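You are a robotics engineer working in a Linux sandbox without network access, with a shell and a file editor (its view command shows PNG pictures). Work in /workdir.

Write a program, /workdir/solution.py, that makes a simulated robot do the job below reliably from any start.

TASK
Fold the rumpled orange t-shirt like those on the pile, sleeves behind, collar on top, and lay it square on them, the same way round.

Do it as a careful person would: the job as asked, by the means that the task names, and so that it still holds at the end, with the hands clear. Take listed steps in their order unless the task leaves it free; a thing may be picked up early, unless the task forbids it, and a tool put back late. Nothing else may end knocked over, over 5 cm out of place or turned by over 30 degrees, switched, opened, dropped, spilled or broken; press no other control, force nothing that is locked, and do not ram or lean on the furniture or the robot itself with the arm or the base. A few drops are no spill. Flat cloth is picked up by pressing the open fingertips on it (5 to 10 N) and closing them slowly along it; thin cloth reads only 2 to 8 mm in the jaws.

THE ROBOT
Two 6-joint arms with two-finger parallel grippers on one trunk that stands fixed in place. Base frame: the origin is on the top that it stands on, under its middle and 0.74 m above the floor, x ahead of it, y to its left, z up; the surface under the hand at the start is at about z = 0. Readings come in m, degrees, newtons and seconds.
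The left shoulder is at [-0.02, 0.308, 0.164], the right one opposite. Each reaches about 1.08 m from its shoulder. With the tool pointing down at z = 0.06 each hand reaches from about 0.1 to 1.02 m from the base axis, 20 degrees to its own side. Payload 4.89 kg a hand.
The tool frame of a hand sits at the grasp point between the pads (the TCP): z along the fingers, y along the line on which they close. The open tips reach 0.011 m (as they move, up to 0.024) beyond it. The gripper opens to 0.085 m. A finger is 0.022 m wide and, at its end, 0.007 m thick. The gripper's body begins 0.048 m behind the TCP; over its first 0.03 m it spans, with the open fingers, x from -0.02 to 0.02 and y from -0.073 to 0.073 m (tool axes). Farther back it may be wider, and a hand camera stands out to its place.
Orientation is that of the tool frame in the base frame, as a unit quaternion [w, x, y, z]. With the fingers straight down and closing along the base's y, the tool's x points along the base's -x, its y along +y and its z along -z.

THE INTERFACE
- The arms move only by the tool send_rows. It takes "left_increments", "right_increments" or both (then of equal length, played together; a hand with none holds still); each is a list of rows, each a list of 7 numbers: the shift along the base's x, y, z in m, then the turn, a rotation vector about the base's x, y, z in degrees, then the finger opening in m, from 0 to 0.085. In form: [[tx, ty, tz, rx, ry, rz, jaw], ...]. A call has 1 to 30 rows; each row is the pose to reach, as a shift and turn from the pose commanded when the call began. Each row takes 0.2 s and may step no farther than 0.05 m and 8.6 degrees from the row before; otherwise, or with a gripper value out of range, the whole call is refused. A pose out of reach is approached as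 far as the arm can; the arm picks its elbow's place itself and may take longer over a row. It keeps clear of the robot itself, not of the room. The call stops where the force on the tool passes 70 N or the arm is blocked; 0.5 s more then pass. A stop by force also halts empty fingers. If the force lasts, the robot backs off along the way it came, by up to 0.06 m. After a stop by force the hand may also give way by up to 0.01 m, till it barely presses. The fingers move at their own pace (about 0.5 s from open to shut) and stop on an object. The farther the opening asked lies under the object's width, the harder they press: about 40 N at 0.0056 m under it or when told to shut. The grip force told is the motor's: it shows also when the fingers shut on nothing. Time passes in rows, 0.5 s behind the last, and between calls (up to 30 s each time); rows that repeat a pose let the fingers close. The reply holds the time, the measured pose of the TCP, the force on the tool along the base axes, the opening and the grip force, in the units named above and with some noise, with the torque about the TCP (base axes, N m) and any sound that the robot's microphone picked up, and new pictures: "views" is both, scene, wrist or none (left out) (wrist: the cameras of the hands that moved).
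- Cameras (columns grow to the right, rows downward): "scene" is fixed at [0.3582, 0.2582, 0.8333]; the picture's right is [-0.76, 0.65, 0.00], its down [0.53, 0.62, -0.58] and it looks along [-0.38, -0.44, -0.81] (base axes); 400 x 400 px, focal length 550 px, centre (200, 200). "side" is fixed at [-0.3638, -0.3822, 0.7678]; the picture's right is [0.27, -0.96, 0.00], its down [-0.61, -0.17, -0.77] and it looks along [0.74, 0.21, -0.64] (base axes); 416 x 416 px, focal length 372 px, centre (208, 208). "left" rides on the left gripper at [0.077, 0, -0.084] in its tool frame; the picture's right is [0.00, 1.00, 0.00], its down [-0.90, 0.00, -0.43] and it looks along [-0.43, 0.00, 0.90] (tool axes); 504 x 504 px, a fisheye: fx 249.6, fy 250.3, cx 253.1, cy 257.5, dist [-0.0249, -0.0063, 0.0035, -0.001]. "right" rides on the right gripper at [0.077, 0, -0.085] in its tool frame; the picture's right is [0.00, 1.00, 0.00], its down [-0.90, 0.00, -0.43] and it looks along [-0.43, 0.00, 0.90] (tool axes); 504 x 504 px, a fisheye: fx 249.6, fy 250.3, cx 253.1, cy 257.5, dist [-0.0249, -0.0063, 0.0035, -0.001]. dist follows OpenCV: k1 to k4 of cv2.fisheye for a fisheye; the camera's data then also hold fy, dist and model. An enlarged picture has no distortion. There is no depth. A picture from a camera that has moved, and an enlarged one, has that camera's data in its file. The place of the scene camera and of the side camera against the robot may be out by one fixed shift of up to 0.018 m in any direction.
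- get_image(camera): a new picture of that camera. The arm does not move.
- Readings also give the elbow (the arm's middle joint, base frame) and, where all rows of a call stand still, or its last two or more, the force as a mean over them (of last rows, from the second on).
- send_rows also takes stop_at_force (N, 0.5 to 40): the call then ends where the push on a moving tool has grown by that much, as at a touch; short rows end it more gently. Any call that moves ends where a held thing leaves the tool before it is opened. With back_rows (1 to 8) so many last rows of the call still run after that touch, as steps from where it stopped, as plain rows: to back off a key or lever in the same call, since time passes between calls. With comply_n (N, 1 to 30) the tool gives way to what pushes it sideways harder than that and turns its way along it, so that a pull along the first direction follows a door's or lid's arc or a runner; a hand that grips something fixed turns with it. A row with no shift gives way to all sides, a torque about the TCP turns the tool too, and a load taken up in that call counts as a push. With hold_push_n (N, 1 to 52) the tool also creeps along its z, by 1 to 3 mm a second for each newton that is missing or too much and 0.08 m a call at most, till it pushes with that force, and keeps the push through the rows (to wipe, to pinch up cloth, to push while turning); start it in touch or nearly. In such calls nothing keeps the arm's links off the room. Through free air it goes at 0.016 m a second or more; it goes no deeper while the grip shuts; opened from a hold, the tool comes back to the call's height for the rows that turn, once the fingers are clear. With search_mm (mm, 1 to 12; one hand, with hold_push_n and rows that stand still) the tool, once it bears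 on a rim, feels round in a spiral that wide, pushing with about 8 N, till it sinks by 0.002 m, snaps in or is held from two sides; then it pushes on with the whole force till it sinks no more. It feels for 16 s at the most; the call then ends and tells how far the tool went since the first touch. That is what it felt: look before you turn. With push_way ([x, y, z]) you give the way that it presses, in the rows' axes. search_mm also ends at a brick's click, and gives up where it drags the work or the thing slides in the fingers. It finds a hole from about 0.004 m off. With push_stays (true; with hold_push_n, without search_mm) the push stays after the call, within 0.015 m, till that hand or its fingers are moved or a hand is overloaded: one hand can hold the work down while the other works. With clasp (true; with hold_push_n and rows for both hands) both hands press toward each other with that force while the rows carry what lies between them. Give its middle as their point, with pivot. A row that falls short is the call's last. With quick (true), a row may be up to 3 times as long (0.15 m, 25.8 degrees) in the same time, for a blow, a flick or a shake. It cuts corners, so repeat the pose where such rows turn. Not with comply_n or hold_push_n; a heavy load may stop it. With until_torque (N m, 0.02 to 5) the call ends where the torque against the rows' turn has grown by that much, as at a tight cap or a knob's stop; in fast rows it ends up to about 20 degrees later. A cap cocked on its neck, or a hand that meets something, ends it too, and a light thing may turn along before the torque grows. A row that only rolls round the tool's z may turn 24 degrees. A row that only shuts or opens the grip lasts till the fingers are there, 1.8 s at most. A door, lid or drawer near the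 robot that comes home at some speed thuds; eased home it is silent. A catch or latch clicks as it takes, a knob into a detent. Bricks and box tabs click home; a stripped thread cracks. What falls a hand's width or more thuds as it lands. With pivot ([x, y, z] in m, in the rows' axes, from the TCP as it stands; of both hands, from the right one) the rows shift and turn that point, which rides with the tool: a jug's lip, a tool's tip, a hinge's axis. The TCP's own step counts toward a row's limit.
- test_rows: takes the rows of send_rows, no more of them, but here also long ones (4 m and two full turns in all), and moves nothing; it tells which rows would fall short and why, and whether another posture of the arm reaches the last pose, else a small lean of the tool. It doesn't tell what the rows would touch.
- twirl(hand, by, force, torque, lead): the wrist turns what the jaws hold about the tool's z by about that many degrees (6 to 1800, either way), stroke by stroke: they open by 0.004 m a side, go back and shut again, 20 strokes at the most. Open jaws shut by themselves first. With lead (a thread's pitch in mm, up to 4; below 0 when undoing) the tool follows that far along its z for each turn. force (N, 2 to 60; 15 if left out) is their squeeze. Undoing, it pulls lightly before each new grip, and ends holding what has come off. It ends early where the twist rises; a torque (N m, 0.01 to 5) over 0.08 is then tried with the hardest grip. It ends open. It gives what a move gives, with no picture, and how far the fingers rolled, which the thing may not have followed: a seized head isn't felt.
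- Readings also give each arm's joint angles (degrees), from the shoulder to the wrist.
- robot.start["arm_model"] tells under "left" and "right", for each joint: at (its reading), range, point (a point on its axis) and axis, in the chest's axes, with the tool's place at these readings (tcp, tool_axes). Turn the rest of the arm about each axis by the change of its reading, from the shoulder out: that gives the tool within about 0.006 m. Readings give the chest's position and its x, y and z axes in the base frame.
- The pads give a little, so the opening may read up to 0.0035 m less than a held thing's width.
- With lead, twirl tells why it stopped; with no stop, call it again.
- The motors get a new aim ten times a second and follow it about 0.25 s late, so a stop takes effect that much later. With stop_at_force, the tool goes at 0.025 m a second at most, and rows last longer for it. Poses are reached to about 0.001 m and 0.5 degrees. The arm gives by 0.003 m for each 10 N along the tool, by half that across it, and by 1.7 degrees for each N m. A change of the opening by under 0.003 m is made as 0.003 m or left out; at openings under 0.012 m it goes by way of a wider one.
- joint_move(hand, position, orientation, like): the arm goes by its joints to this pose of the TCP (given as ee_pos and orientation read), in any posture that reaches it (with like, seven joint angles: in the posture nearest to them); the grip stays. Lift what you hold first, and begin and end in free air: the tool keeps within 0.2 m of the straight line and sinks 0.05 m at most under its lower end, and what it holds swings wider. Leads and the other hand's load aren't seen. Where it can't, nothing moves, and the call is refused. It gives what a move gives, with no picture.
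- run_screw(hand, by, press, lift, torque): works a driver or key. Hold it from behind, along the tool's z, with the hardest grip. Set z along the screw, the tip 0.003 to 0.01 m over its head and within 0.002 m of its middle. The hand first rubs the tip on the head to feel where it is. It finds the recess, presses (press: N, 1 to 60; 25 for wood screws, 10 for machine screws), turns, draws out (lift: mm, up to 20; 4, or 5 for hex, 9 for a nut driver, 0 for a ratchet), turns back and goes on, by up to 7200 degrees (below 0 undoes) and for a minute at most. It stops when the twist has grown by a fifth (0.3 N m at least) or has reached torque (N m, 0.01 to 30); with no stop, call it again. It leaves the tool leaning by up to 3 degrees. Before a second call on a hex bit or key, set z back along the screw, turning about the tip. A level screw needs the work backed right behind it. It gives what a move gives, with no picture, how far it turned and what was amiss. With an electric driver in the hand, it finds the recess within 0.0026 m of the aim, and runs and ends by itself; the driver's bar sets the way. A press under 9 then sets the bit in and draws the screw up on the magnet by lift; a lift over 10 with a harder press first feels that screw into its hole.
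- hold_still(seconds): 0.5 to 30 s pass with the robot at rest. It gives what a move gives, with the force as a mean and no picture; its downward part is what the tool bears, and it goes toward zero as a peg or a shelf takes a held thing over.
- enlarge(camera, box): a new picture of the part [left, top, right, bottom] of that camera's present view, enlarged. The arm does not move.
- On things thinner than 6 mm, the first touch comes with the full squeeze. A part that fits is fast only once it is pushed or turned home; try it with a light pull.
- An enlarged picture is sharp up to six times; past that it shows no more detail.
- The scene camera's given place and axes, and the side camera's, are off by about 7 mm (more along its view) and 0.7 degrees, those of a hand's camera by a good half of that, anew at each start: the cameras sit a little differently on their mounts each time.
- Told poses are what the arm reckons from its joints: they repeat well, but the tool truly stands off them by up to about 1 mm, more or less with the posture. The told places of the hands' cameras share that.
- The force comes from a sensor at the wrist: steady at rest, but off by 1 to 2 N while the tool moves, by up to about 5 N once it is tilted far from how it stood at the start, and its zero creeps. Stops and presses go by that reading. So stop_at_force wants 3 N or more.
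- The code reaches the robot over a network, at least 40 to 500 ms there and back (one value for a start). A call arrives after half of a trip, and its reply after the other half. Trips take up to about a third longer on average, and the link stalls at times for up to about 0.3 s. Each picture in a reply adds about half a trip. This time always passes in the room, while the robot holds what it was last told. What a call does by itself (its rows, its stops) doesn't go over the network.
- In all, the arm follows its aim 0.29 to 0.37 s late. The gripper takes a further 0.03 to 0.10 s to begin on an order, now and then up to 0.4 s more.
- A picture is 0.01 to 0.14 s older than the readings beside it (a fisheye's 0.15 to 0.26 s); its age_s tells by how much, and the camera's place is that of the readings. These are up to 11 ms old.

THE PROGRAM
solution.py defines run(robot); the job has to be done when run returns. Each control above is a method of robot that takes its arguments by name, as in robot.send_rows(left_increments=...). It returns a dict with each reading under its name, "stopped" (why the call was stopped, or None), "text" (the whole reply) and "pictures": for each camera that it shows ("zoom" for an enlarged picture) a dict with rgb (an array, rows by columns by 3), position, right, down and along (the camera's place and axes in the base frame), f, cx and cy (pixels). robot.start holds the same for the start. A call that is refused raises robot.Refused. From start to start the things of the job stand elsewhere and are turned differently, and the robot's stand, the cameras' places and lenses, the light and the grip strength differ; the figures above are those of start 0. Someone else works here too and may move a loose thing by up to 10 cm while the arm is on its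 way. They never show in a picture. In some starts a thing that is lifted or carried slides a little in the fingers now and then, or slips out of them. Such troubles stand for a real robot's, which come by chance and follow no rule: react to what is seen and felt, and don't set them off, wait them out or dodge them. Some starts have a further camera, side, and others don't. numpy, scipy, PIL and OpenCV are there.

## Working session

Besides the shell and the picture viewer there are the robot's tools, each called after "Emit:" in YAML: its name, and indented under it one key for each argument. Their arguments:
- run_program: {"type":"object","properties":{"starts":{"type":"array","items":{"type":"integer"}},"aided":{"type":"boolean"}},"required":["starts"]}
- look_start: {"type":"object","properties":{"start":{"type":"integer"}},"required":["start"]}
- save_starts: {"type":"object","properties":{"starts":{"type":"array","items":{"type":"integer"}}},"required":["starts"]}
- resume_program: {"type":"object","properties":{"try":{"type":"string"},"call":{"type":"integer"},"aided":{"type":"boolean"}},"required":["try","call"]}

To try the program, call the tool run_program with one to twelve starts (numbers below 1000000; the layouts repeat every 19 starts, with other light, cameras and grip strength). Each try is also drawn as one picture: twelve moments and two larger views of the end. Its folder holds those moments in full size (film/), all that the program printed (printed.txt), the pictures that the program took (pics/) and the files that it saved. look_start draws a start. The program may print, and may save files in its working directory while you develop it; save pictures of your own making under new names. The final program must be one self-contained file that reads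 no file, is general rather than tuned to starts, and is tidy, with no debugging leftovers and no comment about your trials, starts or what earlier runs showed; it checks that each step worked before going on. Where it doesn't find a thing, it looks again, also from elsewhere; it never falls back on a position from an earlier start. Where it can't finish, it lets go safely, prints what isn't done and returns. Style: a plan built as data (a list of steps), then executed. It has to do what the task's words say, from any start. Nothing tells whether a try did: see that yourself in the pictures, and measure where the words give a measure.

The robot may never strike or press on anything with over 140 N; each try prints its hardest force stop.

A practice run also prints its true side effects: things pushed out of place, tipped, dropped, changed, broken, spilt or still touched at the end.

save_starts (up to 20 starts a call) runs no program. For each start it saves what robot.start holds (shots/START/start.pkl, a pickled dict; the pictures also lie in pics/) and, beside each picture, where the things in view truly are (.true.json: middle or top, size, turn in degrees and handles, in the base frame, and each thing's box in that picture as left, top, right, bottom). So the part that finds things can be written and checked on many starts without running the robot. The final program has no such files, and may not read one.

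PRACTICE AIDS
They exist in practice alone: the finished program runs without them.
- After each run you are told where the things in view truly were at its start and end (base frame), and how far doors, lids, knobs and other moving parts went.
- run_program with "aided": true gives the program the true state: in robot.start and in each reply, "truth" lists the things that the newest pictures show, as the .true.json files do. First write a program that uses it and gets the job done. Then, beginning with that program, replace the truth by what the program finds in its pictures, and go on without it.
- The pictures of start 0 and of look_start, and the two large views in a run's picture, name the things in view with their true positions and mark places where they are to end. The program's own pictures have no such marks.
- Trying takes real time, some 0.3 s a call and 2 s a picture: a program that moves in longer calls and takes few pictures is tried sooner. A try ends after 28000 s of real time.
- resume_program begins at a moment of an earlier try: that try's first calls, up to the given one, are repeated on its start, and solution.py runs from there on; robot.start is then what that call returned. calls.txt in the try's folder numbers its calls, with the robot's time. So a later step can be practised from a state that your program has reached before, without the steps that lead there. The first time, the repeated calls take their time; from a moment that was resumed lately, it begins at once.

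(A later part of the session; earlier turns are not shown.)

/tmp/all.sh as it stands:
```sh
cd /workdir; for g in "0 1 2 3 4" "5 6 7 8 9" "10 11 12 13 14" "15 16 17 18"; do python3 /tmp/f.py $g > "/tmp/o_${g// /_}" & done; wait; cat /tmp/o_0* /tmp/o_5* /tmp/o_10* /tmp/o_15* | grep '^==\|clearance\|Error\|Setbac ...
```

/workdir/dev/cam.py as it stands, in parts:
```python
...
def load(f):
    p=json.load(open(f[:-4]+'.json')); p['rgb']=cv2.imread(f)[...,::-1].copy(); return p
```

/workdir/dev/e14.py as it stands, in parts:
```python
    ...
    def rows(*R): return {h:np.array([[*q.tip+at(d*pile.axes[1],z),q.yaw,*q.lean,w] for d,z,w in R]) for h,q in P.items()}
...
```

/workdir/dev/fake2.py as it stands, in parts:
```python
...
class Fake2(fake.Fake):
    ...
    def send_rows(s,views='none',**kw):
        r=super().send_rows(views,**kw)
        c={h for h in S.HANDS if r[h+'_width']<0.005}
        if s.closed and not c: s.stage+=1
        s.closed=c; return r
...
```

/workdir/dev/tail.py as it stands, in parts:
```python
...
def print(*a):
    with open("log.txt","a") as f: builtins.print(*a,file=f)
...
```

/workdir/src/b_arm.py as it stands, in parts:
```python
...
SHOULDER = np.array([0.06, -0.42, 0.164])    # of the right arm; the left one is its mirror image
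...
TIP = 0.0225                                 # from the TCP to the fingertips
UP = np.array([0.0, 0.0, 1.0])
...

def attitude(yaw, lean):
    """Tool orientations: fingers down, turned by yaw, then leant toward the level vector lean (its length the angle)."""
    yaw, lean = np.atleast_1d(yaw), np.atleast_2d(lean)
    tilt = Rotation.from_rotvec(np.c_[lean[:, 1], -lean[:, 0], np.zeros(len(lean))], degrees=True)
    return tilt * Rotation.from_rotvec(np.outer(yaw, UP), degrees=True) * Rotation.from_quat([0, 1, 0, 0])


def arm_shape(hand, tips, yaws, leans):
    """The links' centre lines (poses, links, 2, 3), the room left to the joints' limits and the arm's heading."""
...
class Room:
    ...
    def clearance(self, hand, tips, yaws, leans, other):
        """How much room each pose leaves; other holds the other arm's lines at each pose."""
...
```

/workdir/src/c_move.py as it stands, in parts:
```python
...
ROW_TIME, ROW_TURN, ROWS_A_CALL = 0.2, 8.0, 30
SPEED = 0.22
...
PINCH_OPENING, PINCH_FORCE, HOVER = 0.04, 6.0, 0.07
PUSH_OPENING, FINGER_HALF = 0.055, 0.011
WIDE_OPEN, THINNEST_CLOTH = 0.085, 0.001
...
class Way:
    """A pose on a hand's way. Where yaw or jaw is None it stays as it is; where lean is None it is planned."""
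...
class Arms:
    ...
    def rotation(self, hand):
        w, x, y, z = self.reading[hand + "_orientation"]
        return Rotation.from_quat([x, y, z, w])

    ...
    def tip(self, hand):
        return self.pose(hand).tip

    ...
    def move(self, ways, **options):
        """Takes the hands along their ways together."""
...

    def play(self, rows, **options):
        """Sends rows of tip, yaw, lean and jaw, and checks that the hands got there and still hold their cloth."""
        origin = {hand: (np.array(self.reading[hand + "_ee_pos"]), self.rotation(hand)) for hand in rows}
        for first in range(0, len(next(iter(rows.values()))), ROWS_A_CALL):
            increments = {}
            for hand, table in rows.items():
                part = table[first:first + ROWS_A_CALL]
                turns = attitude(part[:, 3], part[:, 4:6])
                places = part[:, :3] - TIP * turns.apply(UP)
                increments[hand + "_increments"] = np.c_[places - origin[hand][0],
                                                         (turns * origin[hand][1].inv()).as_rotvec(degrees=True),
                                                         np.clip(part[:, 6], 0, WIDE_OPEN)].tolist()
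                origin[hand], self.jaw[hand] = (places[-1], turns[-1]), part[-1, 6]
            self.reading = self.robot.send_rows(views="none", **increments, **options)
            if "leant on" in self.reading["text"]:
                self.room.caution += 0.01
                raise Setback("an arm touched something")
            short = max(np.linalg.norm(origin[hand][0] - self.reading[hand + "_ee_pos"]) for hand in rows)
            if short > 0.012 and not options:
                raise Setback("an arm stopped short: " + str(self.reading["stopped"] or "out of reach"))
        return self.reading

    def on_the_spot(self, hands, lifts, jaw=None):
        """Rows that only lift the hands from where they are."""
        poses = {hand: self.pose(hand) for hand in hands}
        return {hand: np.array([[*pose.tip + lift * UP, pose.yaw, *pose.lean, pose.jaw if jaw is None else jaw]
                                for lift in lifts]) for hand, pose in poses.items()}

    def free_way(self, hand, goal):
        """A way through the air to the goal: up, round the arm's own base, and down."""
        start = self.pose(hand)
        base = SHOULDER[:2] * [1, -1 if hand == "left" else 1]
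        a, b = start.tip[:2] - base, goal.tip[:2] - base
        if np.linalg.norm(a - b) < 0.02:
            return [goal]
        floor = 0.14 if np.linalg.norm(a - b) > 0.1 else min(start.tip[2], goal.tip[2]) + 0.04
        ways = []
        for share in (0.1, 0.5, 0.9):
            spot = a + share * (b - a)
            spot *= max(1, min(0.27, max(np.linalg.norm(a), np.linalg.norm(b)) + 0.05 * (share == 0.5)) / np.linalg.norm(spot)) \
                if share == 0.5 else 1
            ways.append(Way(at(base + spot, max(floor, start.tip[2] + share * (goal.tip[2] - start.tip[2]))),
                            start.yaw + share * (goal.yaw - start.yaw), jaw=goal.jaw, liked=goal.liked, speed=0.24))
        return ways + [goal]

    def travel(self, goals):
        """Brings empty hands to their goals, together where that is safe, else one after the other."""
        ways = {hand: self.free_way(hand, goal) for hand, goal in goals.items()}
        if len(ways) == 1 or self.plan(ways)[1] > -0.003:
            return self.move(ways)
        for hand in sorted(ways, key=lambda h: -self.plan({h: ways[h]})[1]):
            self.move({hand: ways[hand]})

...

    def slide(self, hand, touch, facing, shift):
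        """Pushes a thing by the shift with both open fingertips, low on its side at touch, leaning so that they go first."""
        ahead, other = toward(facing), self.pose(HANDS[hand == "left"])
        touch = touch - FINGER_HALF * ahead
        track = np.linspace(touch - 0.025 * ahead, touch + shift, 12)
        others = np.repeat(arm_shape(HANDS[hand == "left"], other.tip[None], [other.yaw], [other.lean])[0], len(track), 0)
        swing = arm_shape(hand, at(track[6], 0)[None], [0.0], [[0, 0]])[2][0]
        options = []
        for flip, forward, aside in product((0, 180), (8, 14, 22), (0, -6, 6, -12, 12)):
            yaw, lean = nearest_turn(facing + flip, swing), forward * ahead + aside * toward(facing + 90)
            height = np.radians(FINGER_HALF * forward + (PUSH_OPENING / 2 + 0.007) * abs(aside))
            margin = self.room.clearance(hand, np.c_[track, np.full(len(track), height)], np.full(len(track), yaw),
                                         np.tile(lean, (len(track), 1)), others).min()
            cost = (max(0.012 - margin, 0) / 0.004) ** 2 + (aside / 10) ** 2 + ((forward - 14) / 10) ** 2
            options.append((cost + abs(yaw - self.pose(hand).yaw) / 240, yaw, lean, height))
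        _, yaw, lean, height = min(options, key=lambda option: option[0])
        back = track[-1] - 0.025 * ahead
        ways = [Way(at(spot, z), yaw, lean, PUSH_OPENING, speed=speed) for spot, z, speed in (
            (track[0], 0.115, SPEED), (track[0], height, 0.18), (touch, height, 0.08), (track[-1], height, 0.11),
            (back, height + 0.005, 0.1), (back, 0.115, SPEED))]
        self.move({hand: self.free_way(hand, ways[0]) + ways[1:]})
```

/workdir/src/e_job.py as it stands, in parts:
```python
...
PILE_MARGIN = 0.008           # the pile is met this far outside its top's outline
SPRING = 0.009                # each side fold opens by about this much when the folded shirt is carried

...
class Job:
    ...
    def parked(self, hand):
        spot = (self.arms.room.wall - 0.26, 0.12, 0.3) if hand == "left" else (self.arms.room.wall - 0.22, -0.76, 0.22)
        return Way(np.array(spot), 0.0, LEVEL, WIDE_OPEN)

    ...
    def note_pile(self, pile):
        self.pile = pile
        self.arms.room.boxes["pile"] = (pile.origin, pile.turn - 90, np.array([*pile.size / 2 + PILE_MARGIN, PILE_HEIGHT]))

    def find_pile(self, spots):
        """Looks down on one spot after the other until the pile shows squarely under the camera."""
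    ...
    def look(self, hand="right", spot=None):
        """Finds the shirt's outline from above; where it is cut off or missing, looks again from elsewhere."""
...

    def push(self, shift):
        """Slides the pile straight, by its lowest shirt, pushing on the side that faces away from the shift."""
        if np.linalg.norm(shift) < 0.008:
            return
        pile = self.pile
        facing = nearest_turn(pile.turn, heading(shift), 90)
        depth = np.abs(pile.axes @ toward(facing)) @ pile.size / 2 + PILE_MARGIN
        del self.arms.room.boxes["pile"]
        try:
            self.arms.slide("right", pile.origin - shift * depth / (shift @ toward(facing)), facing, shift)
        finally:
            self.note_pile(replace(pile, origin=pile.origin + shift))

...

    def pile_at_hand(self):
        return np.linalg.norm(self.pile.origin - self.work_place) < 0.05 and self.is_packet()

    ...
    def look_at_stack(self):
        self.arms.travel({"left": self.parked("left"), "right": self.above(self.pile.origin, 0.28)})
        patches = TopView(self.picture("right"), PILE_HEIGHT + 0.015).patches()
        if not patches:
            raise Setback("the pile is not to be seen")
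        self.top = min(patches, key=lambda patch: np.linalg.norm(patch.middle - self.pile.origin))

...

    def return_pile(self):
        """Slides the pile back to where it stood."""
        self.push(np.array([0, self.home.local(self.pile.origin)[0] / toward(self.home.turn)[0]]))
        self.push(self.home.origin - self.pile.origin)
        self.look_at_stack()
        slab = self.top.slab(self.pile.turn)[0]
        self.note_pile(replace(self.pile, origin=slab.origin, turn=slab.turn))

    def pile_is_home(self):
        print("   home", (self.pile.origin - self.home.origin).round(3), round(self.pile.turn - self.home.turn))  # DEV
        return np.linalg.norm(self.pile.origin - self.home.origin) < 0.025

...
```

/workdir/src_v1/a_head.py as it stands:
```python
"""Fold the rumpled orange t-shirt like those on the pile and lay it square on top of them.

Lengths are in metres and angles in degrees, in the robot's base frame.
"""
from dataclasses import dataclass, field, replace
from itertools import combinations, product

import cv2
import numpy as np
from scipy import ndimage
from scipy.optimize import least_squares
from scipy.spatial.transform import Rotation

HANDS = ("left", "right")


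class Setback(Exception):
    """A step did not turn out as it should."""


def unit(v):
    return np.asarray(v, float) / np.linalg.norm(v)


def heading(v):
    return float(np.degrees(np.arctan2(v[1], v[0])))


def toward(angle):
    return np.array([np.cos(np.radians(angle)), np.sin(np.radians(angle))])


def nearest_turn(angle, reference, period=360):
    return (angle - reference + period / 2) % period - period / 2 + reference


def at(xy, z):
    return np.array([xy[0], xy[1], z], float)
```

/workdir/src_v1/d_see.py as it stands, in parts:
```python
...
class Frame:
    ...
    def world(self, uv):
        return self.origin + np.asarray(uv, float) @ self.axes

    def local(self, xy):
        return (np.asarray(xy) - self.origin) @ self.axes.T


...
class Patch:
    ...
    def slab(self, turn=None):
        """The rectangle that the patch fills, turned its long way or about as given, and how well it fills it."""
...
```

```bash
cd /workdir; python3 - <<'EOF'
s=open('src/c_move.py').read()
a=s.index('    def slide(self')
s=s[:a]+'''    def pushing_pose(self, hand, touch, facing, shift):
        """The best way for both open fingertips to push low on a side, leaning so that they go first, and its cost."""
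        ahead, other = toward(facing), self.pose(HANDS[hand == "left"])
        track = np.linspace(touch - RUN_UP * ahead, touch + shift, 6) - FINGER_HALF * ahead
        swing = arm_shape(hand, at(track[3], 0)[None], [0.0], [[0, 0]])[2][0]
        flip, forward, aside = np.array(list(product((0, 180), (8, 11, 14, 18), (0, -3, 3)))).T
        yaws, leans = nearest_turn(facing + flip, swing), np.outer(forward, ahead) + np.outer(aside, toward(facing + 90))
        heights = np.radians(FINGER_HALF * forward + (PUSH_OPENING / 2 + 0.007) * np.abs(aside)) - 0.0015
        tips = np.array([at(spot, z) for height in heights for spot, z in (*product(track, [height]), *product(track[::5], [OVER_PILE]))])
        each = len(tips) // len(yaws)
        others = np.repeat(arm_shape(HANDS[hand == "left"], other.tip[None], [other.yaw], [other.lean])[0], len(tips), 0)
        margins = self.room.clearance(hand, tips, np.repeat(yaws, each), np.repeat(leans, each, 0), others).reshape(-1, each).min(1)
        costs = (np.maximum(0.008 - margins, 0) / 0.003) ** 2 + (aside / 2) ** 2 + ((forward - 16) / 8) ** 2 \\
            + np.abs(yaws - self.pose(hand).yaw) / 360
        best = costs.argmin()
        self.push_note = (forward[best], aside[best], flip[best], margins[best].round(3))  # DEV
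        return Way(at(touch - FINGER_HALF * ahead, heights[best]), yaws[best], leans[best], PUSH_OPENING), costs[best]

    def slide(self, hand, touch, facing, shift):
        """Pushes a thing by the shift, touching its side at touch."""
        pose, _ = self.pushing_pose(hand, touch, facing, shift)
        print("   push", touch.round(3), round(facing), "off", round(nearest_turn(heading(shift) - facing, 0)), np.linalg.norm(shift).round(3), *self.push_note)  # DEV
        back, forth = at(-RUN_UP * toward(facing), 0), at(shift, 0)
        ways = [replace(pose, tip=pose.tip + offset, speed=speed) for offset, speed in (
            (back + OVER_PILE * UP, SPEED), (back + 0.02 * UP, 0.18), (back, 0.08), (0, 0.06), (forth, 0.1),
            (forth + back + 0.005 * UP, 0.06), (forth + back + OVER_PILE * UP, SPEED))]
        self.move({hand: self.free_way(hand, ways[0]) + ways[1:]})
'''
s=s.replace("PUSH_OPENING, FINGER_HALF = 0.055, 0.011","PUSH_OPENING, FINGER_HALF, RUN_UP, OVER_PILE = 0.055, 0.011, 0.02, 0.11")
old=s[s.index('    def play(self'):s.index('    def on_the_spot')]
new='''    def play(self, rows, **options):
        """Sends rows of tip, yaw, lean and jaw, and checks that the hands got there."""
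        origin = {hand: (np.array(self.reading[hand + "_ee_pos"]), self.rotation(hand)) for hand in rows}
        first = 0
        while first < len(next(iter(rows.values()))):
            increments = {}
            for hand, table in rows.items():
                part = table[first:first + ROWS_A_CALL]
                turns = attitude(part[:, 3], part[:, 4:6])
                places = part[:, :3] - TIP * turns.apply(UP)
                increments[hand + "_increments"] = np.c_[places - origin[hand][0],
                                                         (turns * origin[hand][1].inv()).as_rotvec(degrees=True),
                                                         np.clip(part[:, 6], 0, WIDE_OPEN)].tolist()
                origin[hand], self.jaw[hand] = (places[-1], turns[-1]), part[-1, 6]
            self.reading = self.robot.send_rows(views="none", **increments, **options)
            if "leant on" in self.reading["text"]:
                self.room.caution += 0.01
                raise Setback("an arm touched something")
            short = max(np.linalg.norm(origin[hand][0] - self.reading[hand + "_ee_pos"]) for hand in rows)
            if short > 0.012 and not options:
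                raise Setback("an arm stopped short: " + str(self.reading["stopped"] or "out of reach"))
            first += ROWS_A_CALL
        return self.reading

'''
open('src/c_move.py','w').write(s)
EOF
grep -h -B3 -A1 "held thing left" runs/0[12]*/log.txt | cut -c1-220 | head -40
```

```text
#60 t=145.3 real=1 cpu=0.1 n=1 L [0.339, 0.12, 0.323] F[0.1, 0.3, -0.2] w0.0848 g0.0 
#61 t=149.0 real=4 cpu=0.0 n=13 R [0.195, -0.682, 0.302] F[-0.9, -0.2, -0.3] w0.0851 g0.0 
#62 pic 12 right ([0.121, -0.683, 0.052], -106.0) ([0.13, -0.691, 0.031], -105.0) ([0.125, -0.683, 0.01], -107.0)
#63 t=154.8 real=11 cpu=0.2 n=26 R [0.191, -0.705, 0.031] F[0.1, -1.5, 2.0] w0.0563 g0.1 stopped in row 23 (right hand): the held thing left the tool; the comm
   ! stopped in row 23 (right hand): the held thing left the tool; the commanded pose is now the measured one
Traceback (most recent call last):
--
           ~~~~~~~~~^^^^^^^^^^^^^^^^^
  File "solution.py", line 301, in play
    raise Setback("an arm stopped short: " + str(self.reading["stopped"] or "out of reach"))
<run_path>.Setback: an arm stopped short: stopped in row 23 (right hand): the held thing left the tool; the commanded pose is now the measured one

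--
#60 t=135.7 real=1 cpu=0.1 n=1 L [0.339, 0.12, 0.322] F[-0.2, 0.2, 0.3] w0.0853 g0.0 
#61 t=138.9 real=3 cpu=0.0 n=12 R [0.222, -0.626, 0.303] F[-0.3, -0.2, 0.0] w0.0853 g0.0 
#62 pic 12 right ([0.153, -0.624, 0.052], -79.0) ([0.165, -0.619, 0.031], -78.0) ([0.158, -0.615, 0.01], -80.0)
#63 t=144.7 real=10 cpu=0.2 n=25 R [0.192, -0.621, 0.085] F[-0.3, -0.2, -0.6] w0.0542 g0.1 stopped in row 24 (right hand): the held thing left the tool; the comm
   ! stopped in row 24 (right hand): the held thing left the tool; the commanded pose is now the measured one
Traceback (most recent call last):
--
           ~~~~~~~~~^^^^^^^^^^^^^^^^^
  File "solution.py", line 301, in play
    raise Setback("an arm stopped short: " + str(self.reading["stopped"] or "out of reach"))
<run_path>.Setback: an arm stopped short: stopped in row 24 (right hand): the held thing left the tool; the commanded pose is now the measured one

--
#62 t=162.8 real=1 cpu=0.1 n=1 L [0.335, 0.12, 0.323] F[-0.2, -0.1, 0.1] w0.0853 g0.1 
#63 t=166.6 real=3 cpu=0.0 n=13 R [0.147, -0.644, 0.302] F[0.0, 0.4, 0.1] w0.0853 g0.0 
#64 pic 13 right ([0.076, -0.643, 0.052], -70.0) ([0.087, -0.643, 0.031], -69.0) ([0.08, -0.638, 0.01], -72.0)
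#65 t=174.0 real=13 cpu=0.2 n=28 R [0.198, -0.598, 0.093] F[0.1, -1.2, -0.6] w0.0551 g0.0 stopped in row 28 (right hand): the held thing left the tool; the comm
   ! right hand out of reach, approached as far as the arm can: row 28 (row 28: the arm would meet the robot's body; short by 0.038 m and 0.0 degrees)
   ! stopped in row 28 (right hand): the held thing left the tool; the commanded pose is now the measured one
Traceback (most recent call last):
--
           ~~~~~~~~~^^^^^^^^^^^^^^^^^
  File "solution.py", line 301, in play
    raise Setback("an arm stopped short: " + str(self.reading["stopped"] or "out of reach"))
<run_path>.Setback: an arm stopped short: stopped in row 28 (right hand): the held thing left the tool; the commanded pose is now the measured one
```

```bash
cd /workdir; for s in 60 61 66 72 64; do d=$(ls -d runs/020_*start$s); echo "== $s"; sed -n '/MARK 5/,/MARK 6/p' $d/log.txt | grep 'pic\|n=[23][0-9] R' | cut -c1-150; python3 - <<EOF
import pickle
for k in (5,6):
    t,st=pickle.load(open('$d/state_%d.pkl'%k,'rb')); print({a:(b.round(3) if hasattr(b,'round') else b) for a,b in st['pile'][1].items()}, st['room'][1]['wall'].__round__(3), st['neck_place'].round(3))
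EOF
done
```

```text
== 60
#64 pic 13 right ([0.17, -0.738, 0.052], -104.0) ([0.179, -0.748, 0.031], -103.0) ([0.174, -0.739, 0.01], -105.0)
#65 t=152.1 real=9 cpu=0.2 n=23 R [0.191, -0.744, 0.136] F[0.5, -0.4, -1.6] w0.0551 g0.1 
#66 t=159.0 real=13 cpu=0.1 n=30 R [0.336, -0.617, 0.025] F[-0.1, -0.9, 1.1] w0.0551 g0.0 
#69 pic 14 right ([0.339, -0.473, 0.052], -100.0) ([0.349, -0.482, 0.031], -100.0) ([0.347, -0.477, 0.01], -102.0)
#71 pic 15 right
{'origin': array([ 0.166, -0.738]), 'turn': np.float64(-13.0), 'size': array([0.176, 0.208])} 0.595 [ 0.28  -0.028]
{'origin': array([ 0.336, -0.468]), 'turn': np.float64(-10.0), 'size': array([0.175, 0.207])} 0.595 [ 0.28  -0.028]
== 61
#74 pic 14 right ([0.109, -0.682, 0.052], -88.0) ([0.122, -0.682, 0.031], -87.0) ([0.115, -0.679, 0.01], -90.0)
#75 t=190.0 real=12 cpu=0.2 n=26 R [0.19, -0.682, 0.136] F[0.3, 0.3, -0.5] w0.0551 g0.0 
#76 t=197.0 real=12 cpu=0.1 n=30 R [0.344, -0.577, 0.049] F[-0.4, 0.6, 0.5] w0.0551 g0.1 
#79 pic 15 right ([0.329, -0.459, 0.052], -87.0) ([0.342, -0.456, 0.031], -86.0) ([0.339, -0.453, 0.01], -87.0)
#81 pic 16 right
{'origin': array([ 0.102, -0.683]), 'turn': np.float64(0.0), 'size': array([0.175, 0.209])} 0.598 [ 0.283 -0.015]
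{'origin': array([ 0.327, -0.457]), 'turn': np.float64(4.0), 'size': array([0.176, 0.209])} 0.598 [ 0.283 -0.015]
== 66
#65 pic 13 right ([0.116, -0.72, 0.052], -80.0) ([0.128, -0.715, 0.031], -79.0) ([0.122, -0.711, 0.01], -82.0)
#66 t=154.7 real=9 cpu=0.2 n=26 R [0.192, -0.71, 0.137] F[0.4, 0.6, -1.0] w0.0551 g0.0 
#67 t=161.7 real=11 cpu=0.1 n=30 R [0.348, -0.592, 0.051] F[-0.4, 0.6, 0.3] w0.0551 g0.0 
#70 pic 14 right ([0.321, -0.475, 0.052], -78.0) ([0.333, -0.47, 0.031], -77.0) ([0.329, -0.467, 0.01], -78.0)
#72 pic 15 right
{'origin': array([ 0.109, -0.721]), 'turn': np.float64(10.0), 'size': array([0.173, 0.205])} 0.596 [ 0.281 -0.03 ]
{'origin': array([ 0.319, -0.475]), 'turn': np.float64(14.0), 'size': array([0.173, 0.205])} 0.596 [ 0.281 -0.03 ]
== 72
#64 pic 13 right ([0.194, -0.648, 0.052], -69.0) ([0.204, -0.649, 0.031], -67.0) ([0.197, -0.644, 0.01], -70.0)
#65 t=163.8 real=10 cpu=0.2 n=25 R [0.254, -0.624, 0.136] F[-2.4, 0.7, 0.0] w0.0547 g0.1 
#66 t=170.4 real=11 cpu=0.1 n=28 R [0.412, -0.582, 0.137] F[-1.1, -0.2, 1.2] w0.0547 g0.0 
#68 pic 14 right ([0.375, -0.466, 0.052], -66.0) ([0.385, -0.467, 0.031], -65.0) ([0.38, -0.465, 0.01], -67.0)
#70 pic 15 right
{'origin': array([ 0.19 , -0.651]), 'turn': np.float64(22.0), 'size': array([0.175, 0.206])} 0.651 [ 0.3   -0.015]
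{'origin': array([ 0.375, -0.465]), 'turn': np.float64(25.0), 'size': array([0.175, 0.208])} 0.651 [ 0.3   -0.015]
== 64
#64 pic 13 right ([0.063, -0.622, 0.052], -89.0) ([0.076, -0.622, 0.031], -88.0) ([0.067, -0.619, 0.01], -90.0)
#65 t=163.6 real=12 cpu=0.2 n=29 R [0.188, -0.626, 0.136] F[-0.4, -0.9, -0.2] w0.0547 g0.0 
#66 t=170.7 real=10 cpu=0.1 n=30 R [0.342, -0.578, 0.137] F[-0.8, 0.1, -0.4] w0.0547 g0.1 
#68 pic 14 right ([0.329, -0.449, 0.052], -76.0) ([0.34, -0.446, 0.031], -75.0) ([0.315, -0.448, 0.01], -76.0)
#70 pic 15 right
{'origin': array([ 0.059, -0.621]), 'turn': np.float64(0.0), 'size': array([0.175, 0.207])} 0.597 [ 0.282 -0.015]
{'origin': array([ 0.324, -0.449]), 'turn': np.float64(15.0), 'size': array([0.175, 0.212])} 0.597 [ 0.282 -0.015]
```

```bash
cd /workdir; python3 - <<'EOF'
s=open('src/e_job.py').read()
a=s.index('    def push(self'); b=s.index('    def pile_at_hand')
s=s[:a]+'''    def push(self, origin, facing, shift):
        """A push for the pile at origin: where the fingers touch so that they aim at its middle, their facing, the shift."""
        normal = self.home.axes @ toward(facing)
        depth = np.abs(normal) @ self.home.size / 2 - normal[1] * PILE_SLANT
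        return origin - shift * depth / (shift @ toward(facing)), facing, shift

    def next_push(self, goal):
        """The first push of the easiest route to the goal: one nearly square to a side, or two on neighbouring sides."""
        origin, way = self.pile.origin, goal - self.pile.origin
        facing = nearest_turn(self.home.turn, heading(way), 90)
        skew = nearest_turn(heading(way) - facing, 0)
        routes = [[(facing, way)]] if abs(skew) < 22 else []
        for sides in permutations((facing, facing + np.copysign(90, skew))):
            for skews in product(range(-21, 22, 7), repeat=2):
                directions = toward(np.add(sides, skews)).T
                lengths = np.linalg.solve(directions.T, way)
                if lengths.min() > 0:
                    routes.append(list(zip(sides, directions * lengths[:, None])))

        def cost(route):
            starts = (origin, origin + route[0][1])
            return sum(1 + self.arms.pushing_pose("right", *self.push(start, side, shift))[1]
                       + (nearest_turn(heading(shift) - side, 0) / 14) ** 2 for start, (side, shift) in zip(starts, route))

        return self.push(origin, *min(routes, key=cost)[0])

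    def slide_pile(self, goal, tolerance, look):
        """Slides the pile to the goal by its lowest shirt, looking at it after each push."""
        self.arms.travel({"left": self.parked("left")})
        for _ in range(6):
            if np.linalg.norm(goal - self.pile.origin) < tolerance:
                return
            del self.arms.room.boxes["pile"]
            push = self.next_push(goal)
            try:
                self.arms.slide("right", *push)
            finally:
                self.note_pile(replace(self.pile, origin=self.pile.origin + push[2]))
            look()

    @property
    def work_place(self):
        return np.array([min(0.385, self.arms.room.wall - 0.225 - 0.001 * max(0, self.home.turn)), self.neck_place[1] - 0.45])

    def look_at_pile(self):
        self.find_pile([self.pile.origin])

    def fetch_pile(self):
        """Slides the pile out to where both hands reach it."""
        self.look_at_pile()
        self.home = self.home or self.pile
        self.slide_pile(self.work_place, 0.02, self.look_at_pile)
        self.look(spot=self.packet.origin)

'''+s[b:]
a=s.index('    def return_pile'); b=s.index('    def pile_is_home')
s=s[:a]+'''    def follow_stack(self):
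        """Finds the pile by the shirt that lies on it."""
        before = self.top.slab(self.pile.turn)[0]
        self.look_at_stack()
        after = self.top.slab(self.pile.turn)[0]
        self.note_pile(replace(self.pile, origin=after.world(before.local(self.pile.origin)),
                               turn=self.pile.turn + after.turn - before.turn))

    def return_pile(self):
        """Slides the pile back to where it stood."""
        self.slide_pile(self.home.origin, 0.015, self.follow_stack)

'''+s[b:]
s=s.replace("SPRING = 0.009 ","PILE_SLANT = 0.008            # its lowest shirt lies this much farther toward the collars than its top one\nSPRING = 0.009 ")
open('src/e_job.py','w').write(s)
s=open('src/a_head.py').read().replace("combinations, product","combinations, permutations, product"); open('src/a_head.py','w').write(s)
s=open('src/c_move.py').read().replace("0.055, 0.011, 0.02, 0.11","0.055, 0.011, 0.025, 0.11"); open('src/c_move.py','w').write(s)
EOF
./mk.sh e15; time bash /tmp/all.sh; cat /tmp/o_0* /tmp/o_5* /tmp/o_10* /tmp/o_15* | grep '^==\|push' | sed 's/   push//' | cut -c1-100 | awk '/^==/{printf "\n%s",$2; next}{$1="";$2="";printf " |%s",$0}'; grep -ho 'cpu=[0-9.]*' /tmp/o_* | sort -t= -k2 -n | tail -1
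```

```text
== 0 t=212
   clearance -0.088 ['return_pile', 'slide_pile', 'slide'] right node 7/14 own [ 0.16 -0.54  0.07] -106 [-5. -7.]
    raise Setback("there is no clear way for the arms")
solution.Setback: there is no clear way for the arms
== 1 t=202
   clearance -0.007 ['<lambda>', 'fold_side', 'take_and_lay', 'pinch'] right node 7/7 own [ 0.24 -0.45  0.01] 102 [-4. 16.]
   clearance -0.007 ['<lambda>', 'fold_side', 'take_and_lay', 'carry'] right node 0/5 own [ 0.24 -0.45  0.01] 102 [-4. 16.]
== 2 t=201
== 3 t=205
== 4 t=204
== 5 t=211
   clearance -0.014 ['fetch_pile', 'slide_pile', 'slide'] right node 11/17 own [ 0.06 -0.63  0.  ] -14 [18. -2.]
== 6 t=224
== 7 t=217
== 8 t=206
   clearance -0.009 ['<lambda>', 'fold_side', 'take_and_lay', 'pinch'] right node 7/7 own [ 0.25 -0.45  0.01] -57 [-9. 13.]
   clearance -0.009 ['<lambda>', 'fold_side', 'take_and_lay', 'carry'] right node 0/5 own [ 0.25 -0.45  0.01] -57 [-9. 13.]
   clearance -0.011 ['fetch_pile', 'slide_pile', 'slide'] right node 11/16 own [ 0.13 -0.61  0.  ] 10 [17.  6.]
== 9 t=203
== 10 t=203
== 11 t=215
== 12 t=214
   clearance -0.091 ['return_pile', 'slide_pile', 'slide'] right node 15/16 own [ 0.19 -0.49  0.06] -83 [-2. -8.]
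    raise Setback("there is no clear way for the arms")
solution.Setback: there is no clear way for the arms
== 13 t=203
   clearance -0.017 ['fetch_pile', 'slide_pile', 'slide'] right node 11/16 own [ 0.11 -0.63  0.  ] -8 [8. 2.]
   clearance -0.011 ['return_pile', 'slide_pile', 'slide'] right node 15/18 own [ 0.05 -0.62  0.  ] -8 [18.  0.]
== 14 t=204
    raise Setback("the pile is not to be seen")
solution.Setback: the pile is not to be seen
== 15 t=199
== 16 t=202
   clearance -0.006 ['<lambda>', 'fold_side', 'take_and_lay', 'pinch'] right node 7/7 pile [ 0.25 -0.45  0.01] 102 [-4. 16.]
   clearance -0.005 ['<lambda>', 'fold_side', 'take_and_lay', 'carry'] right node 0/5 pile [ 0.25 -0.45  0.01] 102 [-4. 16.]
== 17 t=199
    raise Setback("the pile is not to be seen")
solution.Setback: the pile is not to be seen
== 18 t=202

0 |  -0.667] -16 off 7 0.184 11 3 0 0.007 |  -0.795] 74 off 0 0.256 14 0 0 0.036 |  -0.38 ] -106 off 0 0.279 14 0 180 0.044 |  -1.086] 74 off 0 0.279 14 0 0 0.014 |  -0.765] 164 off 0 0.183 14 0 180 0.034 |  -16 off -7 0.184 18 0 0 0.009 |  -0.813] 74 off 0 0.048 14 0 180 0.049 |  -0.576] -106 off -1 0.024 8 -3 0 -0.066 | 
1 |  -0.618] 11 off -14 0.249 18 3 0 0.0 |  -0.723] 101 off 0 0.175 14 0 180 0.049 |  -0.372] -79 off -21 0.123 14 0 0 0.02 |  -0.794] 101 off 0 0.116 14 0 180 0.049 |  -0.581] -169 off 0 0.111 14 0 180 0.049 |  11 off 1 0.154 14 0 0 0.008
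2 |  -0.666] 15 off -7 0.281 18 0 0 0.006 |  -0.697] 105 off 0 0.153 14 0 180 0.049 |  -0.377] -75 off -7 0.087 14 0 0 0.036 |  -0.718] -255 off 7 0.084 14 0 180 0.049 |  -0.523] -165 off 7 0.229 14 0 180 0.033 |  15 off 7 0.25 14 0 0 0.026
3 |  -0.714] -14 off 0 0.131 14 0 0 0.026 |  -0.856] 76 off 0 0.306 14 0 0 0.029 |  -0.389] -104 off 0 0.305 14 0 180 0.045 |  -1.151] 76 off 0 0.305 14 0 0 0.011 |  -0.798] 166 off 0 0.131 14 0 180 0.029 |  -14 off 0 0.131 14 0 0 0.026
4 |  -0.684] 1 off 0 0.267 14 0 0 0.01 |  -0.766] 91 off 0 0.213 14 0 180 0.049 |  -0.378] -89 off -14 0.218 14 0 0 0.026 |  -0.977] 91 off 0 0.211 14 0 180 0.049 |  -0.678] -179 off 0 0.108 14 0 180 0.049 |  1 off 0 0.161 14 0 0 0.03
5 |  -0.598] -15 off -14 0.307 18 3 0 -0.01 |  -0.888] 75 off 14 0.332 14 0 0 0.049 |  -0.38 ] -105 off 0 0.248 14 0 180 0.043 |  -1.028] 75 off 0 0.247 14 0 0 0.017 |  -0.735] 165 off 0 0.217 14 0 180 0.021 |  -15 off 0 0.217 18 3 0 0.007
6 |  -0.662] 7 off -7 0.288 18 0 0 0.006 |  -0.749] 97 off 0 0.198 14 0 180 0.049 |  -0.375] -83 off -14 0.168 14 0 0 0.039 |  -0.785] 187 off 0 0.205 14 0 180 0.022 |  97 off 0 0.327 14 0 180 0.049 |  7 off -21 0.475 14 0 180 0.01 |  -0.622] -173 off 0 0.204 14 0 180 0.043
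7 |  0 off -21 0.332 18 3 0 0.002 |  -0.827] 90 off 0 0.275 14 0 0 0.025 |  -0.377] -90 off -14 0.194 14 0 0 0.026 |  -0.929] 90 off 0 0.22 14 0 180 0.049 |  -0.567] -180 off 11 0.172 18 0 180 0.019 |  0 off 0 0.216 14 0 180 0.02
8 |  -0.606] 10 off -14 0.225 18 3 0 -0.009 |  -0.717] 100 off -7 0.164 14 0 180 0.049 |  -0.377] -80 off -7 0.109 14 0 0 0.043 |  -0.768] 100 off 7 0.135 14 0 180 0.049 |  -0.483] -170 off 16 0.177 14 0 180 0.049 |  10 off 8 0.2 18 0 0 0.011
9 |  -0.737] 10 off 0 0.284 14 0 0 0.046 |  -0.757] 100 off 0 0.2 14 0 180 0.049 |  -0.382] -80 off -21 0.214 14 0 0 0.008 |  -0.981] 100 off 0 0.201 14 0 180 0.049 |  -0.691] -170 off -1 0.061 14 0 180 0.049 |  10 off 0 0.134 14 0 0 0.042
10 |  21 off -7 0.335 14 0 0 0.014 |  -0.678] 111 off 0 0.14 14 0 180 0.049 |  -0.371] -69 off -21 0.105 11 0 0 0.007 |  -0.758] -249 off 0 0.099 14 0 180 0.049 |  -0.556] -159 off 0 0.219 14 0 180 0.012 |  21 off 1 0.257 14 0 0 0.009
11 |  20 off -21 0.342 14 0 180 0.009 |  -0.731] 110 off 0 0.196 14 0 180 0.048 |  -0.371] -70 off -21 0.15 8 0 0 0.008 |  -0.846] 110 off 0 0.18 14 0 180 0.049 |  -0.526] -160 off 5 0.159 18 -3 180 0.007 |  20 off -7 0.214 14 0 180 0.049
12 |  7 off -7 0.312 18 0 0 0.01 |  -0.753] 97 off 0 0.202 14 0 180 0.049 |  -0.374] -83 off -21 0.176 14 0 0 0.008 |  -0.793] 187 off 0 0.183 14 0 180 0.042 |  97 off 0 0.328 14 0 180 0.049 |  7 off -14 0.416 18 0 180 0.01 |  -0.409] -83 off -21 0.117 8 -3 0 -0.062 | 
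13 |  -0.642] -8 off 14 0.188 8 3 0 -0.02 |  -0.696] 82 off -7 0.152 14 0 0 0.039 |  -0.379] -98 off 0 0.196 14 0 180 0.049 |  -0.939] 82 off 0 0.196 14 0 0 0.024 |  -0.675] 172 off 0 0.201 14 0 180 0.013 |  -8 off 0 0.201 18 3 0 -0.011
14 |  -0.621] 4 off -14 0.244 18 3 0 0.002 |  -0.77 ] 94 off 0 0.218 14 0 180 0.049 |  -0.377] -86 off -14 0.162 14 0 0 0.024 |  -0.777] 184 off 0 0.158 14 0 180 0.009 |  94 off 0 0.315 14 0 180 0.049 |  -86 off 0 0.013 14 0 180 0.049
15 |  -0.684] 21 off 0 0.244 14 0 0 0.009 |  -0.643] 111 off 0 0.103 14 0 180 0.049 |  -0.38 ] -69 off -7 0.074 14 0 0 0.025 |  -0.686] -249 off 7 0.071 14 0 180 0.049 |  -0.499] -159 off 7 0.199 14 0 180 0.018 |  21 off 6 0.218 14 0 0 0.034
16 |  -0.623] 19 off -7 0.209 18 3 0 -0.001 |  -0.638] 109 off 7 0.104 14 0 180 0.049 |  -0.379] -71 off -7 0.055 14 0 0 0.03 |  -0.656] -251 off 0 0.054 14 0 180 0.049 |  -0.473] -161 off 7 0.176 14 0 180 0.007 |  19 off 7 0.183 18 0 0 0.013
17 |  -0.635] 0 off -7 0.231 18 3 0 -0.0 |  -0.763] 90 off 0 0.211 14 0 180 0.049 |  -0.379] -90 off -7 0.181 14 0 180 0.047 |  -0.827] 180 off 0 0.183 14 0 180 0.033 |  0 off 0 0.205 14 0 0 0.049 |  -1.196] 180 off -14 0.126 14 0 180 0.049
18 |  -0.696] 7 off 0 0.25 14 0 0 0.017 |  -0.74 ] 97 off 0 0.19 14 0 180 0.049 |  -0.375] -83 off -14 0.22 14 0 0 0.02 |  -0.99 ] 97 off 0 0.239 14 0 180 0.049 |  -0.604] -173 off 15 0.097 14 0 180 0.049 |  7 off 0 0.145 14 0 0 0.036cpu=1.4
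real	2m27.629s
user	4m45.819s
sys	0m4.913s
```

```bash
cd /workdir; python3 - <<'EOF'
s=open('src/c_move.py').read()
a=s.index('    def pushing_pose(self'); b=s.index('    def slide(self')
s=s[:a]+'''    def pushing_pose(self, hand, touch, facing, shift):
        """The best pose for both open fingertips to push low on a side, leaning so that they go first, and its cost.

        Close to its own base the arm gains room by touching off the middle and by leaning a little sideways.
        """
        ahead, left, other = toward(facing), toward(facing + 90), self.pose(HANDS[hand == "left"])
        outward = left * np.sign(left @ (touch - base_of(hand)))
        swing = arm_shape(hand, at(touch + shift / 2, 0)[None], [0.0], [[0, 0]])[2][0]
        flip, forward, aside, off = np.array(list(product((0, 180), (8, 11, 14, 18), (0, 3), (0, 0.012, 0.022)))).T
        yaws, leans = nearest_turn(facing + flip, swing), np.outer(forward, ahead) - np.outer(aside, outward)
        rise = np.radians(FINGER_HALF * forward + (PUSH_OPENING / 2 + 0.007) * aside)
        tips = np.c_[touch - FINGER_HALF * ahead + np.outer(off, outward), rise + PUSH_LEVEL]
        track = np.linspace(at(-RUN_UP * ahead, 0), at(shift, 0), 10)
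        track = np.vstack([track, track[[0, -1]] + OVER_PILE * UP])
        others = arm_shape(HANDS[hand == "left"], other.tip[None], [other.yaw], [other.lean])[0]
        margins = self.room.clearance(hand, (tips[:, None] + track).reshape(-1, 3), np.repeat(yaws, len(track)),
                                      np.repeat(leans, len(track), 0), np.repeat(others, len(tips) * len(track), 0))
        margins = margins.reshape(len(tips), -1).min(1)
        costs = (np.maximum(0.006 - margins, 0) / 0.003) ** 2 + (np.maximum(2 * rise - 0.006, 0) / 0.001) ** 2 \\
            + (off / 0.015) ** 2 + ((forward - 20) / 8) ** 2 + np.abs(yaws - self.pose(hand).yaw) / 360
        best = costs.argmin()
        self.push_note = (forward[best], aside[best], off[best], flip[best], margins[best].round(3))  # DEV
        return Way(tips[best], yaws[best], leans[best], PUSH_OPENING), costs[best]

'''+s[b:]
s=s.replace("PUSH_OPENING, FINGER_HALF, RUN_UP, OVER_PILE = 0.055, 0.011, 0.025, 0.11","PUSH_OPENING, PUSH_LEVEL = 0.068, -0.0045      # jaws this wide are shorter: the level puts their tips just over the table\nFINGER_HALF, RUN_UP, OVER_PILE = 0.011, 0.025, 0.11")
s=s.replace('''        base = SHOULDER[:2] * [1, -1 if hand == "left" else 1]
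''','''        base = base_of(hand)
''')
s=s.replace('print("   push", touch.round(3), round(facing)','print("   push", round(facing)')
open('src/c_move.py','w').write(s)
s=open('src/b_arm.py').read()
s=s.replace('''def attitude(''','''def base_of(hand):
    return SHOULDER[:2] * [1, -1 if hand == "left" else 1]


def attitude(''')
open('src/b_arm.py','w').write(s)
s=open('src/e_job.py').read()
a=s.index('    def follow_stack'); b=s.index('    def pile_is_home')
s=s[:a]+'''    def return_pile(self):
        """Slides the pile back to where it stood, following it by the shirt that lies on it."""
        pile, before = self.pile, self.top.slab(self.pile.turn)[0]

        def follow():
            self.look_at_stack()
            after = self.top.slab(self.pile.turn)[0]
            self.note_pile(replace(pile, origin=after.world(before.local(pile.origin)), turn=pile.turn + after.turn - before.turn))

        self.slide_pile(self.home.origin, 0.015, follow)

'''+s[b:]
open('src/e_job.py','w').write(s)
EOF
cat > /tmp/pp.sh <<'EOF'
cat /tmp/o_0* /tmp/o_5* /tmp/o_10* /tmp/o_15* | grep '^==\|  push' | sed 's/   push//' | cut -c1-100 | awk '/^==/{printf "\n%s",$2; next}{printf " |%s",$0}'; grep -ho 'cpu=[0-9.]*' /tmp/o_* | sort -t= -k2 -n | tail -1
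EOF
./mk.sh e15; bash /tmp/all.sh | grep -v '^== '; bash /tmp/pp.sh
```

```text
   clearance -0.007 ['<lambda>', 'fold_side', 'take_and_lay', 'pinch'] right node 7/7 own [ 0.24 -0.45  0.01] 102 [-4. 16.]
   clearance -0.007 ['<lambda>', 'fold_side', 'take_and_lay', 'carry'] right node 0/5 own [ 0.24 -0.45  0.01] 102 [-4. 16.]
   clearance -0.009 ['<lambda>', 'fold_side', 'take_and_lay', 'pinch'] right node 7/7 own [ 0.25 -0.45  0.01] -57 [-9. 13.]
   clearance -0.009 ['<lambda>', 'fold_side', 'take_and_lay', 'carry'] right node 0/5 own [ 0.25 -0.45  0.01] -57 [-9. 13.]
   clearance -0.006 ['<lambda>', 'fold_side', 'take_and_lay', 'pinch'] right node 7/7 pile [ 0.25 -0.45  0.01] 102 [-4. 16.]
   clearance -0.005 ['<lambda>', 'fold_side', 'take_and_lay', 'carry'] right node 0/5 pile [ 0.25 -0.45  0.01] 102 [-4. 16.]

0 | -16 off 0 0.183 14.0 0.0 0.022 0.0 0.004 | 74 off 0 0.279 14.0 0.0 0.0 0.0 0.033 | -106 off 0 0.279 14.0 0.0 0.0 180.0 0.043 | 164 off 0 0.183 14.0 0.0 0.0 180.0 0.034
1 | 11 off 0 0.241 8.0 3.0 0.022 0.0 0.005 | 101 off 0 0.115 14.0 0.0 0.0 180.0 0.046 | -79 off -21 0.123 14.0 0.0 0.0 0.0 0.019 | -169 off 0 0.197 8.0 0.0 0.0 180.0 0.01
2 | 15 off 0 0.279 14.0 0.0 0.012 0.0 0.005 | 105 off 0 0.118 14.0 0.0 0.0 180.0 0.046 | -75 off -7 0.087 14.0 0.0 0.0 0.0 0.035 | -165 off 7 0.271 11.0 0.0 0.0 180.0 0.008
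3 | -14 off 0 0.131 14.0 0.0 0.0 0.0 0.024 | 76 off 0 0.306 14.0 0.0 0.0 0.0 0.029 | -104 off 0 0.305 14.0 0.0 0.0 180.0 0.043 | 166 off 0 0.131 14.0 0.0 0.0 180.0 0.029
4 | 1 off 0 0.267 14.0 0.0 0.0 0.0 0.009 | 91 off 0 0.213 14.0 0.0 0.0 180.0 0.046 | -89 off -14 0.244 14.0 0.0 0.0 0.0 0.024 | 181 off -7 0.209 14.0 0.0 0.0 180.0 0.004
5 | -15 off 7 0.219 8.0 3.0 0.022 0.0 -0.0 | 75 off 0 0.221 14.0 0.0 0.0 0.0 0.039 | -105 off 0 0.248 14.0 0.0 0.0 180.0 0.042 | 165 off 0 0.217 14.0 0.0 0.0 180.0 0.02
6 | 7 off 0 0.286 14.0 0.0 0.012 0.0 0.006 | 97 off 0 0.163 14.0 0.0 0.0 180.0 0.046 | -83 off -14 0.168 14.0 0.0 0.0 0.0 0.038 | -173 off 0 0.245 11.0 0.0 0.0 180.0 0.015
7 | 0 off -21 0.37 18.0 0.0 0.022 0.0 0.002 | 90 off 7 0.291 14.0 0.0 0.0 0.0 0.034 | -90 off -14 0.194 14.0 0.0 0.0 0.0 0.025 | 180 off -7 0.265 11.0 0.0 0.0 180.0 0.009
8 | 10 off 0 0.252 8.0 3.0 0.022 0.0 -0.002 | 100 off 7 0.109 14.0 0.0 0.0 180.0 0.046 | -80 off -14 0.112 14.0 0.0 0.0 0.0 0.039 | -170 off 0 0.211 11.0 0.0 0.0 180.0 0.009
9 | 10 off 0 0.284 14.0 0.0 0.0 0.0 0.044 | 100 off 0 0.2 14.0 0.0 0.0 180.0 0.046 | -80 off -21 0.24 14.0 0.0 0.0 0.0 0.006 | -170 off -7 0.199 14.0 0.0 0.0 180.0 0.005
10 | 21 off -7 0.335 14.0 0.0 0.0 0.0 0.012 | 111 off 0 0.14 14.0 0.0 0.0 180.0 0.046 | -159 off 16 0.347 8.0 3.0 0.022 180.0 0.008
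11 | 20 off -14 0.329 14.0 0.0 0.012 0.0 0.006 | 110 off 0 0.153 14.0 0.0 0.0 180.0 0.046 | -70 off -21 0.115 14.0 0.0 0.012 0.0 0.007 | -160 off 0 0.278 8.0 0.0 0.0 180.0 0.008 | 110 off 0 0.034 14.0 0.0 0.0 180.0 0.046
12 | 7 off -7 0.312 14.0 0.0 0.0 0.0 0.006 | 97 off 0 0.202 14.0 0.0 0.0 180.0 0.046 | -83 off -21 0.207 14.0 0.0 0.0 0.0 0.005 | 187 off -7 0.237 14.0 0.0 0.0 180.0 0.006
13 | -8 off 14 0.188 8.0 3.0 0.022 0.0 -0.007 | 82 off -7 0.152 14.0 0.0 0.0 0.0 0.039 | -98 off 0 0.196 14.0 0.0 0.0 180.0 0.046 | 172 off 0 0.201 14.0 0.0 0.0 180.0 0.013
14 | 4 off -14 0.272 18.0 0.0 0.022 0.0 0.002 | 94 off 7 0.226 14.0 0.0 0.0 180.0 0.046 | -86 off -21 0.191 14.0 0.0 0.0 0.0 0.012 | 184 off -7 0.169 14.0 0.0 0.0 180.0 0.008
15 | 21 off 0 0.244 14.0 0.0 0.0 0.0 0.007 | 111 off 0 0.103 14.0 0.0 0.0 180.0 0.046 | -69 off 0 0.041 14.0 0.0 0.0 0.0 0.018 | -159 off 14 0.251 11.0 0.0 0.0 180.0 0.006
16 | 19 off 7 0.196 8.0 3.0 0.012 0.0 0.005 | 109 off 0 0.054 14.0 0.0 0.0 180.0 0.046 | -161 off 22 0.21 14.0 0.0 0.0 180.0 0.016
17 | 0 off 7 0.231 8.0 3.0 0.012 0.0 0.005 | 90 off 0 0.155 14.0 0.0 0.0 0.0 0.04 | -90 off -7 0.182 14.0 0.0 0.0 180.0 0.046 | -180 off 0 0.205 14.0 0.0 0.0 180.0 0.01
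18 | 7 off 0 0.25 14.0 0.0 0.0 0.0 0.016 | 97 off 0 0.19 14.0 0.0 0.0 180.0 0.046 | -83 off -21 0.203 14.0 0.0 0.0 0.0 0.009 | -173 off 0 0.177 14.0 0.0 0.0 180.0 0.006cpu=2.5
```

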